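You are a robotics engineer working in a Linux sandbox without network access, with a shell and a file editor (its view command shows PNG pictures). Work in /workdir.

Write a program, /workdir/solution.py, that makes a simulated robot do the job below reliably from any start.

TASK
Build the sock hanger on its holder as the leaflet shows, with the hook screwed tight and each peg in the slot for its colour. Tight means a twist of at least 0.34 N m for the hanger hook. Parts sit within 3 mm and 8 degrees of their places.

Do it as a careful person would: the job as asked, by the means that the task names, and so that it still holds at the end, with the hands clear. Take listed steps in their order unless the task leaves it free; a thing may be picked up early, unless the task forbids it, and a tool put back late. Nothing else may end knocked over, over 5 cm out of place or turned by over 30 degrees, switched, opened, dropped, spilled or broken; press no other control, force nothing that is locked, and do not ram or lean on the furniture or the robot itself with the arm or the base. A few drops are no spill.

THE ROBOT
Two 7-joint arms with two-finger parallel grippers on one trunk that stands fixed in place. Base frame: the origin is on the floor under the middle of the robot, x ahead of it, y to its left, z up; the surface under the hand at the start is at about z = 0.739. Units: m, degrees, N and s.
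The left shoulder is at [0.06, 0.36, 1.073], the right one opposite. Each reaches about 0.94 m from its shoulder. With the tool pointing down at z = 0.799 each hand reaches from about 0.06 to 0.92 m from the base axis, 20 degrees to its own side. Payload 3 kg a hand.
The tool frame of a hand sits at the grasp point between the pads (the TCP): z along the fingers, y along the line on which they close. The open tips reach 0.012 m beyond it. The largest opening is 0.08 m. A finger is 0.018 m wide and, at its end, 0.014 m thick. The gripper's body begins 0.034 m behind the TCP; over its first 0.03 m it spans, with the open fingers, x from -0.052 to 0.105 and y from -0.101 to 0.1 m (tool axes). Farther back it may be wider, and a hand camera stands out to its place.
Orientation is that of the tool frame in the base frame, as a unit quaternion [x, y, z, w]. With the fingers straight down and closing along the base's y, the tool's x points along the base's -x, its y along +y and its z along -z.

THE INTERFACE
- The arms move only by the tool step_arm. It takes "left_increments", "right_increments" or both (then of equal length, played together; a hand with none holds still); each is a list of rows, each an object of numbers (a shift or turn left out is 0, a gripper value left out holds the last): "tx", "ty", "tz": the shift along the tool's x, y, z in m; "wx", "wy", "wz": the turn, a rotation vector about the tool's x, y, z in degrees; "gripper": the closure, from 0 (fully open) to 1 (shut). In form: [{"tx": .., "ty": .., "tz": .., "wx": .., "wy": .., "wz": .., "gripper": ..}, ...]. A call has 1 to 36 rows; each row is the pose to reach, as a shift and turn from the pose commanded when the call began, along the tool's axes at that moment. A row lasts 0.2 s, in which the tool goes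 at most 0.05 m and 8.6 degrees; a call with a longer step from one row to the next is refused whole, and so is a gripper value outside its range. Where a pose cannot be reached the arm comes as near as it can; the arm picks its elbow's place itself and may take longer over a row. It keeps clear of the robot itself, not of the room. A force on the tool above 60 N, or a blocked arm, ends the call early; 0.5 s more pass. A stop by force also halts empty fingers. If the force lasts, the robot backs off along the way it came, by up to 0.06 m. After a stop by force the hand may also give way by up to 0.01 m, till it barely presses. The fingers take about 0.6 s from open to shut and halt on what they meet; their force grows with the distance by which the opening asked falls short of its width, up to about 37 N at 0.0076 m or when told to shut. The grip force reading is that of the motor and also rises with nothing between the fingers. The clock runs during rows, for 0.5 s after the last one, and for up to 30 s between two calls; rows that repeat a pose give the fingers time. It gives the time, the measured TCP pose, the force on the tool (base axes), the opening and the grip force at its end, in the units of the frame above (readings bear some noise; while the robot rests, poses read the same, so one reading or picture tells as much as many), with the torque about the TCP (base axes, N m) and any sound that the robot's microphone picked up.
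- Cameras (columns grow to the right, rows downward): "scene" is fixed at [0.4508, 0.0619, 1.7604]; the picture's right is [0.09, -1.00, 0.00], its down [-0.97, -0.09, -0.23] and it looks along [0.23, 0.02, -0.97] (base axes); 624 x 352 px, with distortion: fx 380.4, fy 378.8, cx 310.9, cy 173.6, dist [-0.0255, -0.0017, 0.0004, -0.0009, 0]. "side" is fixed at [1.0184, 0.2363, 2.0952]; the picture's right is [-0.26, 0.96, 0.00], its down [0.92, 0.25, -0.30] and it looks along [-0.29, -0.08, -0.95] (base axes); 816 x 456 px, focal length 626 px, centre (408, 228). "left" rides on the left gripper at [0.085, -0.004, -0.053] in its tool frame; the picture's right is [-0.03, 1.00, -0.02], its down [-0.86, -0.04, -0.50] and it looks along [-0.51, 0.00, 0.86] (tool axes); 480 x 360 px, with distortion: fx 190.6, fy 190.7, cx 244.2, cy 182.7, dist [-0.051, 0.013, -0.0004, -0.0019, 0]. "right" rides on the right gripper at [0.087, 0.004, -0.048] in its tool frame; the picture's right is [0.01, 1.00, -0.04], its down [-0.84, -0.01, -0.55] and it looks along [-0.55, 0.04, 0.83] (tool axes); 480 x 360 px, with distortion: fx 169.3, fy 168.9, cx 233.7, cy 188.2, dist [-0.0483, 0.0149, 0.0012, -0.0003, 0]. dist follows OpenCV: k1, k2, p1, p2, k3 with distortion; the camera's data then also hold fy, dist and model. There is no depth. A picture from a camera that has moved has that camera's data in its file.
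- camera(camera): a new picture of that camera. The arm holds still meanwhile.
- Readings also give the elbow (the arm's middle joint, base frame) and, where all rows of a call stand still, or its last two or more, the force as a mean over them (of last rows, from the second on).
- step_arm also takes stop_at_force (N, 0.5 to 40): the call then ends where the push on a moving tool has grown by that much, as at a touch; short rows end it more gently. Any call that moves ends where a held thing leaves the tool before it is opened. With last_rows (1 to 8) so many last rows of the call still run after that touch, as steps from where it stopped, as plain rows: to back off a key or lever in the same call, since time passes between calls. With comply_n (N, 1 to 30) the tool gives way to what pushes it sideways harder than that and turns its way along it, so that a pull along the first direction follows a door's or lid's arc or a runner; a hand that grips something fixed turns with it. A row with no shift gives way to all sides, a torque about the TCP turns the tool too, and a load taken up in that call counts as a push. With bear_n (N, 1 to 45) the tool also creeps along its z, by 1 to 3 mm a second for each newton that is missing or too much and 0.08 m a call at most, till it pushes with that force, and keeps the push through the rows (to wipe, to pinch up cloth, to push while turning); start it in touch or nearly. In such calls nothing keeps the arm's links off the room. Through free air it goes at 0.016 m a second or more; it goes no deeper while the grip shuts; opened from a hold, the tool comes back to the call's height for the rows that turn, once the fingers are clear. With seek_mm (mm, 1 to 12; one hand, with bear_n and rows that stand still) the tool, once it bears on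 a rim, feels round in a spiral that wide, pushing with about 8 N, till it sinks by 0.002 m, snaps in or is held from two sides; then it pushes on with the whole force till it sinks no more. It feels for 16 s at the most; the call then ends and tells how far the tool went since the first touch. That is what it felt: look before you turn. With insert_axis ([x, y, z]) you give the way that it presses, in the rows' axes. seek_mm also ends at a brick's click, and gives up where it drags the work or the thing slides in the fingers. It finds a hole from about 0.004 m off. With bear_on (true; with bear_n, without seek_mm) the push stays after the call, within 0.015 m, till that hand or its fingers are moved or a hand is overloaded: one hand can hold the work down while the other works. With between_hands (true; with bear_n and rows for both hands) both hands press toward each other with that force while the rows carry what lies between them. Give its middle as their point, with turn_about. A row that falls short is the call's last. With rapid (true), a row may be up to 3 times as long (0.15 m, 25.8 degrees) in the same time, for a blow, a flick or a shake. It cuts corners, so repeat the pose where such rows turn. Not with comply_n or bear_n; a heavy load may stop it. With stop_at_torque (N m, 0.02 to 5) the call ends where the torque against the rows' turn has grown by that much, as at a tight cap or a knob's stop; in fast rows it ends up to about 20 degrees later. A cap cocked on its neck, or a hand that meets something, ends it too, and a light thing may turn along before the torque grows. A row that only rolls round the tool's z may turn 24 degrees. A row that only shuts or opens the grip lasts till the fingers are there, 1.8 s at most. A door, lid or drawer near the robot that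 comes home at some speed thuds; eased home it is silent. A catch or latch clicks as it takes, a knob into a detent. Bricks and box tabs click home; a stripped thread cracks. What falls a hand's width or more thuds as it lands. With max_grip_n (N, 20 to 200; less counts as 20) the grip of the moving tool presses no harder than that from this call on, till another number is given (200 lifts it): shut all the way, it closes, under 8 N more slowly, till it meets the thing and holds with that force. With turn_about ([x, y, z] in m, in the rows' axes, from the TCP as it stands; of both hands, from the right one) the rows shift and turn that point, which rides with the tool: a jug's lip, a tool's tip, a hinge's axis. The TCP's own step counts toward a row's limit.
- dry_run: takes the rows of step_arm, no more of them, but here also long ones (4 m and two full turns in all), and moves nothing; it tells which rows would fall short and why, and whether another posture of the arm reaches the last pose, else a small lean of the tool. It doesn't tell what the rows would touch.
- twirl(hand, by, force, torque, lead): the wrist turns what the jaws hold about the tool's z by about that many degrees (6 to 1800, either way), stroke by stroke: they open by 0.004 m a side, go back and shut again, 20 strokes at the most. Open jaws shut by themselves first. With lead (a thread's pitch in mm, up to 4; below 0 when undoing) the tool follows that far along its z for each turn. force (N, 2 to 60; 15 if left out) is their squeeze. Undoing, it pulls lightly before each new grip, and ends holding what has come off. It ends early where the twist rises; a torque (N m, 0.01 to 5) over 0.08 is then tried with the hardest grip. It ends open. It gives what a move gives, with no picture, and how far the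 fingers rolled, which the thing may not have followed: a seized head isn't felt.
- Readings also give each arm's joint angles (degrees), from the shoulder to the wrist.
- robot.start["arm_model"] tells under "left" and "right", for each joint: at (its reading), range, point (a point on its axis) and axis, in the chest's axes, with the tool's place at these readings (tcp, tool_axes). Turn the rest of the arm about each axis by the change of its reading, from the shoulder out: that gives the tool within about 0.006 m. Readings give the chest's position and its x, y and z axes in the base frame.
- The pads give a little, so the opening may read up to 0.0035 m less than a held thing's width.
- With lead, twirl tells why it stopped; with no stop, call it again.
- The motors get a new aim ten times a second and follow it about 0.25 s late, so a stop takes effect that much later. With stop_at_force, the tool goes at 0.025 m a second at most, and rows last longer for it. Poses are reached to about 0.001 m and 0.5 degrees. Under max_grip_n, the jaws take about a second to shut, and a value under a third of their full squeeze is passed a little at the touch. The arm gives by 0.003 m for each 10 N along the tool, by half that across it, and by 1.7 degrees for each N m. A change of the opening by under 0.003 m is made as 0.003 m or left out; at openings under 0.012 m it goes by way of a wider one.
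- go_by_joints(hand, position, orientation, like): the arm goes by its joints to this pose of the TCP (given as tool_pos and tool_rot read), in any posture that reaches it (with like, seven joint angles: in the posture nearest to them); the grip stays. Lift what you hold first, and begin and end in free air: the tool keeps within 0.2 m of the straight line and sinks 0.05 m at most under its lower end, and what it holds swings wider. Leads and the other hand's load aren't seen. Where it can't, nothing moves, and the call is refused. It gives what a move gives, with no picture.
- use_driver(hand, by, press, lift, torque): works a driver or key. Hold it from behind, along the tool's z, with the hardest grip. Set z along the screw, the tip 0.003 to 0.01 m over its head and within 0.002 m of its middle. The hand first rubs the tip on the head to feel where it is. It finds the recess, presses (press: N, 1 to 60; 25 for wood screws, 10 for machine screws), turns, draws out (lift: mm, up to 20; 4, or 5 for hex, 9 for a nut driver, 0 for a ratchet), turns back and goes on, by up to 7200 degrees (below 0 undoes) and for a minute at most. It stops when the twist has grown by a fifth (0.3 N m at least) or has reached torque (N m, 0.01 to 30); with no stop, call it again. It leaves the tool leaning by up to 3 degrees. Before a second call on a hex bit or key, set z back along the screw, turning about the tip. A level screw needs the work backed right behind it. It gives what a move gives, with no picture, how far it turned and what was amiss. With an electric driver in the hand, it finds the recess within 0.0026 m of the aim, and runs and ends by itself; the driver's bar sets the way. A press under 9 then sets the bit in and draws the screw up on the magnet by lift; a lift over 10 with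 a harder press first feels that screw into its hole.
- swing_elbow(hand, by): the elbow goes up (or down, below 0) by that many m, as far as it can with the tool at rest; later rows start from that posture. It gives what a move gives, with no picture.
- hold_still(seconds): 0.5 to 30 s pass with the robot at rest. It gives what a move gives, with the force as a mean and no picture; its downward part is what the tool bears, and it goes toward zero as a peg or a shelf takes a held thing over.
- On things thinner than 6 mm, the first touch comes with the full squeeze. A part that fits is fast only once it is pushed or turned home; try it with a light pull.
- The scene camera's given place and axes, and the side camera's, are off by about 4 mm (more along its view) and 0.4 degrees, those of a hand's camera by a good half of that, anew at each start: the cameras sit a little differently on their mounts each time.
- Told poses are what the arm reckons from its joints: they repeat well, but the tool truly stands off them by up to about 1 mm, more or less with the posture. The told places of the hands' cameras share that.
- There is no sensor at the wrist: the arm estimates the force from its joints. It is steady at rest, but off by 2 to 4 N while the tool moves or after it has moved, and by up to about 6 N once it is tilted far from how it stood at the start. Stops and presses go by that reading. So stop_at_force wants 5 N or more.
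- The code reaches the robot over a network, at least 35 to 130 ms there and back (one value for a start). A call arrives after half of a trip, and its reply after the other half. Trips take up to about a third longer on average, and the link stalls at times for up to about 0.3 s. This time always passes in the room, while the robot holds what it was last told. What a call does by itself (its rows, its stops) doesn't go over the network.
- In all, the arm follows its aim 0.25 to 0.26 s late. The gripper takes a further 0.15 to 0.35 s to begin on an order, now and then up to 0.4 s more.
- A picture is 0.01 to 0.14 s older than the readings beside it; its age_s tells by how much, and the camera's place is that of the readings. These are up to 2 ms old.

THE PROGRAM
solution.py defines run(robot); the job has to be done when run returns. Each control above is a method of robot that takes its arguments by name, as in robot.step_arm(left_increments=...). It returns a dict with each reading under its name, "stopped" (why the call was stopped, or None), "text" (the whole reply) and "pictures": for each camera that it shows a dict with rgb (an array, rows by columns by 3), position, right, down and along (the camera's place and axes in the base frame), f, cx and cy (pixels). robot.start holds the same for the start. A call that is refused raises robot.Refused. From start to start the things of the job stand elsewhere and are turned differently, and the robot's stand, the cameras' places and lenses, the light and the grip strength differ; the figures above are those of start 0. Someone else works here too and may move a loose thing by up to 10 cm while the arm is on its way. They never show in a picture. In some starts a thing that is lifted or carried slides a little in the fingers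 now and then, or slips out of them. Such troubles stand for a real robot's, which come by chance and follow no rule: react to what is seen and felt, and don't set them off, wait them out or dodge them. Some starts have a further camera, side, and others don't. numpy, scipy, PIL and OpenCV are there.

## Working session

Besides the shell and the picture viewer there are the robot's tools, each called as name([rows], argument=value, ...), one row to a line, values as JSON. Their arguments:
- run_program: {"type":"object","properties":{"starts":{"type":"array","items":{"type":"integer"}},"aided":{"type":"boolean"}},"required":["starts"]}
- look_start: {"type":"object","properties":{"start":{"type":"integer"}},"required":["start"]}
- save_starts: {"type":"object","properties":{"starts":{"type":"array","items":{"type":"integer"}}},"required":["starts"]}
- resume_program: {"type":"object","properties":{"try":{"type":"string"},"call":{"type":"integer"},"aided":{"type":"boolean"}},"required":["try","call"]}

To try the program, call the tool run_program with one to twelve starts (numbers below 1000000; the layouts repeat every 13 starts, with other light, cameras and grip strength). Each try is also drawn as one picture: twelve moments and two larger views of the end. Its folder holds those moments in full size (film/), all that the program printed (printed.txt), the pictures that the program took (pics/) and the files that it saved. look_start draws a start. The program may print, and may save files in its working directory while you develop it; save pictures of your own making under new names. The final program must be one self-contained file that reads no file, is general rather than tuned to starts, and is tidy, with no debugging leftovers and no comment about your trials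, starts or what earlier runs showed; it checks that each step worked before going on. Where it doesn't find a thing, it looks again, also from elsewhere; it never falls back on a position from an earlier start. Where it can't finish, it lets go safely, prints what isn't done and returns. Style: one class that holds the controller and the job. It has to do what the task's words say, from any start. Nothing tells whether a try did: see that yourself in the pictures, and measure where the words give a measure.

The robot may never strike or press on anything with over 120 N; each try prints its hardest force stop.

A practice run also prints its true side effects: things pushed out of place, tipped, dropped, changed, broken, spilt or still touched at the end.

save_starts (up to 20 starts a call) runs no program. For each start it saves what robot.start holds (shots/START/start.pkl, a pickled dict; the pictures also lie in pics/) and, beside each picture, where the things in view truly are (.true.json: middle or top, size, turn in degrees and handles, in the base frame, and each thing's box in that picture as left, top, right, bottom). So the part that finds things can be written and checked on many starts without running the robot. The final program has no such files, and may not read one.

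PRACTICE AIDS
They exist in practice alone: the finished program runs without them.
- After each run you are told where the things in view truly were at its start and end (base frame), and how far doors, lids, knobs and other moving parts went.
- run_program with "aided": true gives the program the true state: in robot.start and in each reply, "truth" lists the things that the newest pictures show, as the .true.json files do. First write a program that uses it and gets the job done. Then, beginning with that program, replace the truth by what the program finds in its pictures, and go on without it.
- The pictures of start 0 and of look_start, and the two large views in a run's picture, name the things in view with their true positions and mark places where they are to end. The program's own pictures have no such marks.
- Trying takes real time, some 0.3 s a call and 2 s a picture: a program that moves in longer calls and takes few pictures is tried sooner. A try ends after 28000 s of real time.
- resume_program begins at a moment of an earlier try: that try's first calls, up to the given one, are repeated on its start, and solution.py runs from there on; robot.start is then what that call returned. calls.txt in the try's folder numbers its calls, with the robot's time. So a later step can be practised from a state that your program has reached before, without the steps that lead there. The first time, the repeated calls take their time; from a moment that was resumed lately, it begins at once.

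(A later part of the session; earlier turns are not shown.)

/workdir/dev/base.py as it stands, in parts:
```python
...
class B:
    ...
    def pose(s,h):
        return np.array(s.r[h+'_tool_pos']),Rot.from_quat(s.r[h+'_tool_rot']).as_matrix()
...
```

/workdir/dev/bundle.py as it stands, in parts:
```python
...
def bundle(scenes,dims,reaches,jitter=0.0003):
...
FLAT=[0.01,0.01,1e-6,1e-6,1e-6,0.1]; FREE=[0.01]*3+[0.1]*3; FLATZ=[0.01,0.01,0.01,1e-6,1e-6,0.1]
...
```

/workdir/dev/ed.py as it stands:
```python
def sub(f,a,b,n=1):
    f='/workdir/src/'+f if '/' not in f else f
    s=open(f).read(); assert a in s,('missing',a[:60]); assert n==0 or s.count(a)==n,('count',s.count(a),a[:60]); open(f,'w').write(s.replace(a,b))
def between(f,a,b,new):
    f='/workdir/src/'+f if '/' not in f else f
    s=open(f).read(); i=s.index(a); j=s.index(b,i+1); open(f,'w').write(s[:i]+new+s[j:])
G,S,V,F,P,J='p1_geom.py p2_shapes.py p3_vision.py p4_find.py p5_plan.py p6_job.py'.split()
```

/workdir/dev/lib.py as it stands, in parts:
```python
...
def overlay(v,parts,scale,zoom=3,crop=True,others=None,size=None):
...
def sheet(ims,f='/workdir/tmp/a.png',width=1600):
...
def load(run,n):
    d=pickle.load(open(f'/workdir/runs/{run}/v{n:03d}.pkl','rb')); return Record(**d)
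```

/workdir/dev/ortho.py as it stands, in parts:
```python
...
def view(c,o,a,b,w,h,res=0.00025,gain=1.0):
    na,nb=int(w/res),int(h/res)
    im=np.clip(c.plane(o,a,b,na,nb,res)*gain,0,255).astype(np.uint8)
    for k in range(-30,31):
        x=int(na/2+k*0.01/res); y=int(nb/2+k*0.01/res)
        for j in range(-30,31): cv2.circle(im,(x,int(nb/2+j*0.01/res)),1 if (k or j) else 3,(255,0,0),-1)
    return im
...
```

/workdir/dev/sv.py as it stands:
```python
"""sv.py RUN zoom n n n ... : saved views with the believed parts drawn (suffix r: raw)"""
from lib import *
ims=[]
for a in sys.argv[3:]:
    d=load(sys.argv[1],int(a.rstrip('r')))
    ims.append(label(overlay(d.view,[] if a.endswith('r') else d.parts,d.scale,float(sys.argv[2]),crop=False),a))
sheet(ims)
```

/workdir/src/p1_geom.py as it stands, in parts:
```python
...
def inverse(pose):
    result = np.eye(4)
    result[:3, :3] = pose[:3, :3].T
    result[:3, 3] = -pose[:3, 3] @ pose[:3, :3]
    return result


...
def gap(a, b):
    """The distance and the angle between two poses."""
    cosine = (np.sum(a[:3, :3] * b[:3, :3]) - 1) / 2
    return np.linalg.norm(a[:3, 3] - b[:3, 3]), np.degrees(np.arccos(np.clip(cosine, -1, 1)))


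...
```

```bash
cd /workdir; ls runs | tail -1; dev/lg $(ls runs | tail -1) "PIC" 150 200| sed 's/ q \[[^]]* \([-0-9]*\)\]/ q7 \1/' | grep -v "PIC\|20r \[\|[34]r \[\| 1r \["
```

```text
010_start0
fit hook 1 share 0.80 n119 d [ 0.2 0.1 -0.4] [-0. 0.3 1.2] (703.3 99.9 838.4|y51.3 t0.3) 
#2 l 6r {'bear_n': 5, 'stop_at_torque': 0.3} [702.2 98.9 907.8] F [2.5, -0.1, 6.5] Tz -0.06 w6.7/36 q7 -161 t321 
yaw -27.187494459293315
#3 l 1r g62 [702.1 99. 907.8] F [1.2, -1.4, 0.7] Tz 0.01 w61.7/0 q7 -161 t323 
fit hook 1 share 0.82 n170 d [-0.5 0.6 -0.4] [ 0. -1.4 -1.4] (702.7 100.5 838.0|y-26.6 t1.0) 
#8 l 1r g0 [703.2 100. 909.3] F [0.6, -1.0, 0.2] Tz 0.07 w6.7/38 q7 4 t331 
#9 l 15r {'bear_n': 5, 'stop_at_torque': 0.3} [704. 100.2 908.7] F [1.6, -0.8, 4.0] Tz -0.01 w6.7/37 q7 -162 t335 
yaw -26.34998220753729
#10 l 1r g62 [703. 99.3 906.5] F [-0.1, -1.7, 1.1] Tz -0.06 w62.4/0 q7 -162 t336 
fit hook 1 share 0.87 n164 d [ 0. -0.1 -0.5] [-0.3 -0.6 -0.9] (702.7 100.4 837.5|y153.6 t1.7) 
#15 l 1r g0 [703.1 99.7 908.8] F [0.1, -1.9, 0.8] Tz -0.03 w6.7/37 q7 3 t344 
#16 l 15r {'bear_n': 5, 'stop_at_torque': 0.3} [703.8 100.1 908.1] F [-1.2, 1.3, 4.6] Tz 0.06 w6.7/37 q7 -163 t348 
yaw -26.349751558789702
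#17 l 1r g62 [704. 99.8 908.1] F [0.0, -0.8, 0.5] Tz 0.02 w62.2/0 q7 -163 t350 
fit hook 1 share 0.88 n184 d [ 0.3 0.3 -0.8] [ 0. -0. 0.] (703.0 100.6 836.7|y-26.2 t1.7) 
#22 l 1r g0 [703.4 99.8 907.8] F [1.3, -0.6, 0.3] Tz -0.04 w6.7/37 q7 2 t358 
#23 l 15r {'bear_n': 5, 'stop_at_torque': 0.3} [703.8 100.2 907.1] F [-0.9, 1.1, 6.1] Tz 0.12 w6.7/37 q7 -164 t363 
yaw -25.76598384367781
#24 l 1r g62 [703.8 100. 907.1] F [0.8, -1.3, 0.6] Tz 0.18 w62.4/0 q7 -164 t365 
fit hook 1 share 0.81 n153 d [-0.1 -0. -1. ] [-0. 0. -0.2] (703.0 100.6 835.7|y153.9 t1.7) 
#29 l 1r g0 [703.5 100.1 907.1] F [-0.3, -0.8, 0.0] Tz 0.01 w6.7/36 q7 1 t373 
#30 l 15r {'bear_n': 5, 'stop_at_torque': 0.3} [703.7 100.2 906.3] F [0.5, 0.0, 5.3] Tz 0.09 w6.7/36 q7 -165 t377 
yaw -26.126775616019223
#31 l 1r g62 [703.4 100. 903.8] F [0.5, -0.5, 1.8] Tz 0.0 w61.9/0 q7 -165 t378 
fit hook 1 share 0.86 n178 d [-0.1 -0.1 -1.1] [-0. 0.1 -0.2] (702.8 100.5 834.6|y-26.2 t1.6) 
#36 l 1r g0 [703.3 100.1 906.2] F [0.5, -0.6, -0.3] Tz 0.01 w6.7/37 q7 0 t386 
#37 l 15r {'bear_n': 5, 'stop_at_torque': 0.3} [703.6 100.3 905.4] F [0.6, -0.9, 2.9] Tz 0.0 w6.7/37 q7 -165 t389 
yaw -25.654271653725086
#38 l 1r g62 [703.7 100. 903.2] F [0.2, -1.6, -0.9] Tz 0.15 w62.4/0 q7 -165 t391 
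fit hook 1 share 0.87 n163 d [-0. 0. -0.9] [ 0. 0. -0.] (702.8 100.5 833.7|y153.9 t1.6) 
#43 l 1r g0 [703.6 100. 904.8] F [1.6, -1.0, 0.5] Tz -0.02 w6.7/37 q7 0 t399 
#44 l 15r {'bear_n': 5, 'stop_at_torque': 0.3} [703.8 99.6 904.2] F [0.0, -0.4, 4.7] Tz 0.12 w6.7/37 q7 -166 t403 
yaw -26.34975059657701
#45 l 1r g62 [703.7 99.5 901.7] F [0.1, -0.3, 0.8] Tz 0.1 w61.4/0 q7 -165 t404 
fit hook 1 share 0.88 n184 d [-0.1 0.2 -0.7] [ 0. -0. -0.] (702.7 100.7 833.1|y-26.2 t1.6) 
#50 l 1r g0 [703.4 100. 904.8] F [0.4, -0.9, 0.1] Tz 0.05 w6.7/38 q7 0 t412 
#51 l 15r {'bear_n': 5, 'stop_at_torque': 0.3} [704.2 100. 904.1] F [-0.8, 0.6, 5.5] Tz 0.12 w6.7/37 q7 -166 t416 
yaw -26.12626303305451
#52 l 1r g62 [704.2 100.2 904.1] F [1.1, 0.0, 0.2] Tz 0.09 w61.2/0 q7 -166 t418 
fit hook 1 share 0.86 n162 d [ 0.1 0. -0.6] [-0. -0.1 -0.1] (702.8 100.8 832.5|y153.8 t1.7) 
#57 l 1r g0 [703. 100.2 903.6] F [-0.4, -0.3, 1.8] Tz 0.03 w6.7/37 q7 0 t426 
#58 l 15r {'bear_n': 5, 'stop_at_torque': 0.3} [703.8 100. 903.1] F [1.0, -0.9, 4.1] Tz 0.04 w6.7/38 q7 -166 t430 
yaw -26.12657175967323
#59 l 1r g62 [703.4 100. 900.7] F [0.4, -0.7, 1.0] Tz 0.1 w61.7/0 q7 -166 t431 
fit hook 1 share 0.86 n178 d [-0. -0. -0.9] [-0. -0.2 0.3] (702.8 100.7 831.6|y-25.9 t1.9) 
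#64 l 1r g0 [703.4 99.8 903.1] F [0.3, 0.0, 1.0] Tz 0.05 w6.7/37 q7 0 t439 
#65 l 15r {'bear_n': 5, 'stop_at_torque': 0.3} [703.7 100.3 902.6] F [-1.3, -0.6, 6.3] Tz 0.0 w6.7/38 q7 -166 t442 
yaw -25.654143540884455
#66 l 1r g62 [703.7 100.4 902.6] F [0.6, -1.4, 0.8] Tz 0.02 w61.9/0 q7 -166 t444 
fit hook 1 share 0.79 n148 d [-0. -0. -0.9] [-0. 0.2 0.1] (702.8 100.7 830.7|y154.2 t1.7) 
#71 l 1r g0 [703.4 100.2 901.8] F [0.2, -0.7, 1.3] Tz 0.09 w6.7/37 q7 0 t452 
#72 l 15r {'bear_n': 5, 'stop_at_torque': 0.3} [703.7 100.1 900.9] F [-0.2, 0.7, 6.1] Tz 0.05 w6.7/37 q7 -167 t456 
yaw -26.238159716390104
#73 l 1r g62 [703.8 100.3 900.9] F [0.6, -0.5, 0.8] Tz 0.07 w62.2/0 q7 -167 t458 
fit hook 1 share 0.86 n179 d [ 0.1 0.2 -0.8] [ 0. -0.1 -0.6] (702.9 100.9 829.9|y-26.4 t1.8) 
#78 l 1r g0 [703.2 100.2 900.6] F [1.3, -2.5, 0.1] Tz 0.05 w6.7/37 q7 -1 t466 
#79 l 15r {'bear_n': 5, 'stop_at_torque': 0.3} [703.4 99.9 899.9] F [0.8, -0.9, 4.5] Tz 0.02 w6.7/37 q7 -166 t469 
yaw -25.765855784101003
#80 l 1r g62 [703.3 99.8 897.9] F [1.5, -1.1, 0.2] Tz 0.1 w62.4/0 q7 -167 t471 
fit hook 1 share 0.86 n161 d [ 0.2 -0.4 -1.2] [-0.1 0.1 -0.3] (703.1 100.5 828.7|y153.7 t1.7) 
#85 l 1r g0 [703.6 100. 900.5] F [0.8, -0.6, 0.6] Tz 0.05 w6.7/37 q7 -1 t479 
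#86 l 15r {'bear_n': 5, 'stop_at_torque': 0.3} [703.6 100.1 899.9] F [0.6, -1.4, 1.2] Tz -0.07 w6.7/37 q7 -77 t481 STOP stopped in row 9 (left hand): the torque grew by the amount 
yaw 71.44826961533782
fit hook 1 share 0.74 n120 d [ 0.6 0.2 -0.6] [-0.1 0.1 -4.4] (703.7 100.8 828.1|y67.0 t1.7) 
#88 l 2r [703.6 99.9 899.9] F [0.1, -1.0, 0.9] Tz 0.11 w6.7/37 q7 -78 t482 
yaw 70.04980040375514
#89 l 2r [703.7 100.2 899.9] F [0.0, 0.0, 1.2] Tz 0.05 w6.7/37 q7 -80 t483 
yaw 67.98413255683496
#90 l 2r [703.7 100.1 899.9] F [0.0, -0.4, 0.8] Tz 0.22 w6.7/37 q7 -81 t484 
yaw 66.33125111004131
#91 l 2r [703.7 100.2 899.9] F [0.7, -1.0, 0.8] Tz 0.45 w6.7/37 q7 -83 t485 
yaw 64.67880593759145
#92 l 2r [703.7 100.2 899.9] F [-0.3, -0.9, 0.1] Tz 0.76 w7.0/37 q7 -84 t486 
yaw 63.08729494792904
#93 l 2r [703.7 100.1 899.9] F [-0.9, -0.7, 0.3] Tz 0.71 w7.2/37 q7 -86 t487 
yaw 61.18092099020504
#94 l 2r [703.7 100. 899.9] F [-0.9, -0.7, -0.2] Tz 0.7 w7.4/37 q7 -88 t488 
yaw 59.233868866113504
#95 l 2r [703.7 100. 900. ] F [-0.6, -0.8, 0.8] Tz 0.66 w7.7/37 q7 -90 t489 
yaw 57.230083723968896
fit hook 1 share 0.64 n103 d [ 0.1 -0.2 -0. ] [-0.8 1.3 4.3] (703.8 100.6 828.1|y71.4 t1.4) 
```

```bash
cd /workdir && cat > dev/tr.py <<'E'
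from lib import *
for n in sys.argv[2:]:
    d=load(sys.argv[1],int(n)); print(n,[(x['name'][7:],*[int(round(1000*c)) for c in x['centre']],int(x['yaw']),x['tilt']) for x in d.truth if 'peg' not in x['name']])
E
python3 dev/tr.py 009_start0 30 35 36 37 38; python3 dev/tr.py 010_start0 1 5 12 13 14 15; rm -f tmp/a.png; python3 dev/sv.py 010_start0 1.6 13r 15r
```

```text
30 [('hub', 705, 100, 815, -130, 0), ('arm', 643, 152, 817, 140, 0), ('arm', 755, 163, 817, 51, 0), ('arm', 652, 39, 817, -131, 0), ('arm', 767, 49, 817, -40, 0)]
35 [('hub', 704, 100, 816, -130, 1), ('arm', 642, 152, 817, 140, 1), ('arm', 755, 163, 817, 51, 1), ('arm', 652, 39, 817, -131, 0), ('arm', 765, 48, 817, -41, 1)]
36 [('hub', 704, 101, 815, -130, 1), ('arm', 642, 152, 817, 141, 0), ('arm', 756, 162, 817, 49, 0), ('arm', 652, 39, 817, -130, 0), ('arm', 766, 48, 817, -40, 0)]
37 [('hub', 706, 103, 863, -130, 1), ('arm', 644, 155, 860, 140, 5), ('arm', 758, 165, 862, 50, 3), ('arm', 654, 41, 859, -130, 5), ('arm', 767, 51, 860, -40, 4)]
38 [('hub', 626, -171, 843, 99, 10), ('arm', 706, -158, 844, 9, 10), ('arm', 639, -250, 854, -81, 6), ('arm', 614, -93, 828, 99, 14), ('arm', 547, -184, 837, -170, 12)]
1 [('hub', 704, 100, 815, -131, 0), ('arm', 642, 152, 817, 140, 0), ('arm', 755, 162, 817, 51, 0), ('arm', 651, 39, 817, -131, 0), ('arm', 765, 48, 817, -40, 0)]
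5 [('hub', 704, 100, 815, -132, 0), ('arm', 642, 152, 817, 140, 0), ('arm', 756, 162, 817, 51, 0), ('arm', 651, 39, 817, -131, 0), ('arm', 765, 48, 817, -40, 0)]
12 [('hub', 704, 100, 815, -132, 0), ('arm', 642, 152, 817, 141, 0), ('arm', 755, 163, 817, 51, 0), ('arm', 651, 40, 817, -131, 0), ('arm', 766, 48, 817, -40, 0)]
13 [('hub', 704, 100, 815, -128, 0), ('arm', 639, 147, 817, 145, 0), ('arm', 750, 166, 817, 56, 0), ('arm', 656, 36, 817, -126, 0), ('arm', 770, 53, 817, -35, 0)]
14 [('hub', 704, 100, 815, -133, 0), ('arm', 644, 154, 817, 140, 0), ('arm', 756, 162, 817, 50, 0), ('arm', 650, 41, 817, -132, 0), ('arm', 765, 47, 817, -41, 0)]Traceback (most recent call last):
  File "/workdir/dev/tr.py", line 3, in <module>
    d=load(sys.argv[1],int(n)); print(n,[(x['name'][7:],*[int(round(1000*c)) for c in x['centre']],int(x['yaw']),x['tilt']) for x in d.truth if 'peg' not in x['name']])
  File "/workdir/dev/lib.py", line 39, in load
    d=pickle.load(open(f'/workdir/runs/{run}/v{n:03d}.pkl','rb')); return Record(**d)
                  ~~~~^^^^^^^^^^^^^^^^^^^^^^^^^^^^^^^^^^^^^^^^^^
FileNotFoundError: [Errno 2] No such file or directory: '/workdir/runs/010_start0/v015.pkl'
Traceback (most recent call last):
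  File "/workdir/dev/sv.py", line 5, in <module>
    d=load(sys.argv[1],int(a.rstrip('r')))
  File "/workdir/dev/lib.py", line 39, in load
    d=pickle.load(open(f'/workdir/runs/{run}/v{n:03d}.pkl','rb')); return Record(**d)
                  ~~~~^^^^^^^^^^^^^^^^^^^^^^^^^^^^^^^^^^^^^^^^^^
FileNotFoundError: [Errno 2] No such file or directory: '/workdir/runs/010_start0/v015.pkl'
```

View /workdir/tmp/a.png

```text
The path /workdir/tmp/a.png does not exist. Please provide a valid path.
```

```bash
cd /workdir
python3 - <<'E'
import json,glob,numpy as np
for n in range(20):
    f=glob.glob(f'/workdir/shots/{n}/**/*scene*.true.json',recursive=True)[0]; T=json.load(open(f)); T=T if isinstance(T,list) else T.get('things',T)
    P=[x for x in T if 'peg' in x['name']]; A=[x for x in T if 'arm' in x['name']][0]; s=A['size'][0]/0.14094; z=A['foot_top_z'][0]
    c=np.array([p['centre'][:2] for p in P]); d=np.sort(np.linalg.norm(c[:,None]-c,axis=-1).ravel()); d=d[(d>0.03)&(d<0.055)]
    print(n,'s %.3f top/s %.1f top %.1f len/s %.1f pitch/s %.1f'%(s,1000*(np.mean([p['foot_top_z'][1] for p in P])-z)/s,1000*(np.mean([p['foot_top_z'][1] for p in P])-z),1000*P[0]['size'][2]/s,1000*d.mean()/s),end=' | ' if n%2==0 else '\n')
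E
```

```text
0 s 0.986 top/s 89.2 top 88.0 len/s 84.2 pitch/s 44.6 | 1 s 1.029 top/s 89.4 top 92.0 len/s 83.6 pitch/s 44.5
2 s 0.993 top/s 88.6 top 88.0 len/s 83.6 pitch/s 44.6 | 3 s 1.029 top/s 89.4 top 92.0 len/s 83.6 pitch/s 44.7
4 s 1.000 top/s 90.0 top 90.0 len/s 84.0 pitch/s 44.8 | 5 s 0.972 top/s 89.5 top 87.0 len/s 83.3 pitch/s 44.8
6 s 1.029 top/s 89.4 top 92.0 len/s 83.6 pitch/s 44.6 | 7 s 0.986 top/s 90.2 top 89.0 len/s 83.1 pitch/s 44.6
8 s 0.986 top/s 90.2 top 89.0 len/s 84.2 pitch/s 44.8 | 9 s 0.979 top/s 88.9 top 87.0 len/s 83.7 pitch/s 44.5
10 s 1.008 top/s 90.3 top 91.0 len/s 83.4 pitch/s 44.6 | 11 s 0.993 top/s 89.6 top 89.0 len/s 83.6 pitch/s 44.7
12 s 1.036 top/s 89.8 top 93.0 len/s 84.0 pitch/s 44.7 | 13 s 0.986 top/s 89.2 top 88.0 len/s 84.2 pitch/s 44.7
14 s 1.029 top/s 89.4 top 92.0 len/s 83.6 pitch/s 44.6 | 15 s 0.993 top/s 88.6 top 88.0 len/s 83.6 pitch/s 44.6
16 s 1.029 top/s 89.4 top 92.0 len/s 83.6 pitch/s 44.8 | 17 s 1.000 top/s 90.0 top 90.0 len/s 84.0 pitch/s 44.8
18 s 0.972 top/s 89.5 top 87.0 len/s 83.3 pitch/s 44.4 | 19 s 1.029 top/s 89.4 top 92.0 len/s 83.6 pitch/s 44.7
```

```bash
cd /workdir && export OMP_NUM_THREADS=1 && cat > dev/m4.py <<'E'
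from bundle import *
D=[load('008_start0',n) for n in range(34)]; d=D[19]; s=0.9855; z=0.739
m={'left':D[33].view.mount,'right':D[14].view.mount}
for x in D: x.view.mount=m[x.view.hand]
V=[D[n].view for n in (1,5,6,7,8,9,10,11,12,28,31,33)]
P=[p for p in d.parts if p.kind in('holder','rack','peg') and p.colour!='yellow']
for p in P:
    p.sig=FLAT; p.pose[2,3]=z+(0.0785*s if p.kind=='peg' else 0)
bundle([Record(views=V,parts=P,scale=s,mounts=m,far=0.4)],'rack_length rack_width rack_top head head_height'.split(),[6,5,4,3,3,2,2,2])
for r in P:
    if r.kind=='rack': print([tuple((1000*(inverse(r.pose)@p.pose)[:2,3]/s).round(1).tolist()) for p in P if p.kind=='peg' and gap(p.pose,r.pose)[0]<0.11])
sheet([overlay(V[i],[p for p in P if p.kind!='holder'],s,2) for i in (5,7,9)])
E
rm -f tmp/a.png; python3 dev/m4.py
```

```text
median abs 0.16080671548843384
rack_length=148.69(+-0.2), rack_width=91.69, rack_top=78.00, head=18.73, head_height=10.28
scale 0.9855000310681654 {'left': (array([0.5926, 2.3923, 1.21  ]), array([-0.1756,  0.1228, -0.1877])), 'right': (array([ 1.5918,  1.3098, -2.4601]), array([ 0.2393, -0.0283,  0.0182]))} jit [0.1324 0.1182 0.1657 0.1962 0.1967 0.5917]
   holder [0.7035 0.1002 0.739 ] 49.9 x.z,y.z [-0. -0. 90.]
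   rack [ 0.6253 -0.1323  0.739 ] 95.0 x.z,y.z [-0. -0. 90.]
   rack [ 0.83   -0.0946  0.739 ] 97.1 x.z,y.z [-0. -0. 90.]
[(-43.4, 22.8), (0.3, -22.8), (44.0, 22.8)]
[(-43.4, -22.7), (0.4, -22.7), (0.5, 23.2), (44.0, -22.5), (44.2, 23.2)]
```

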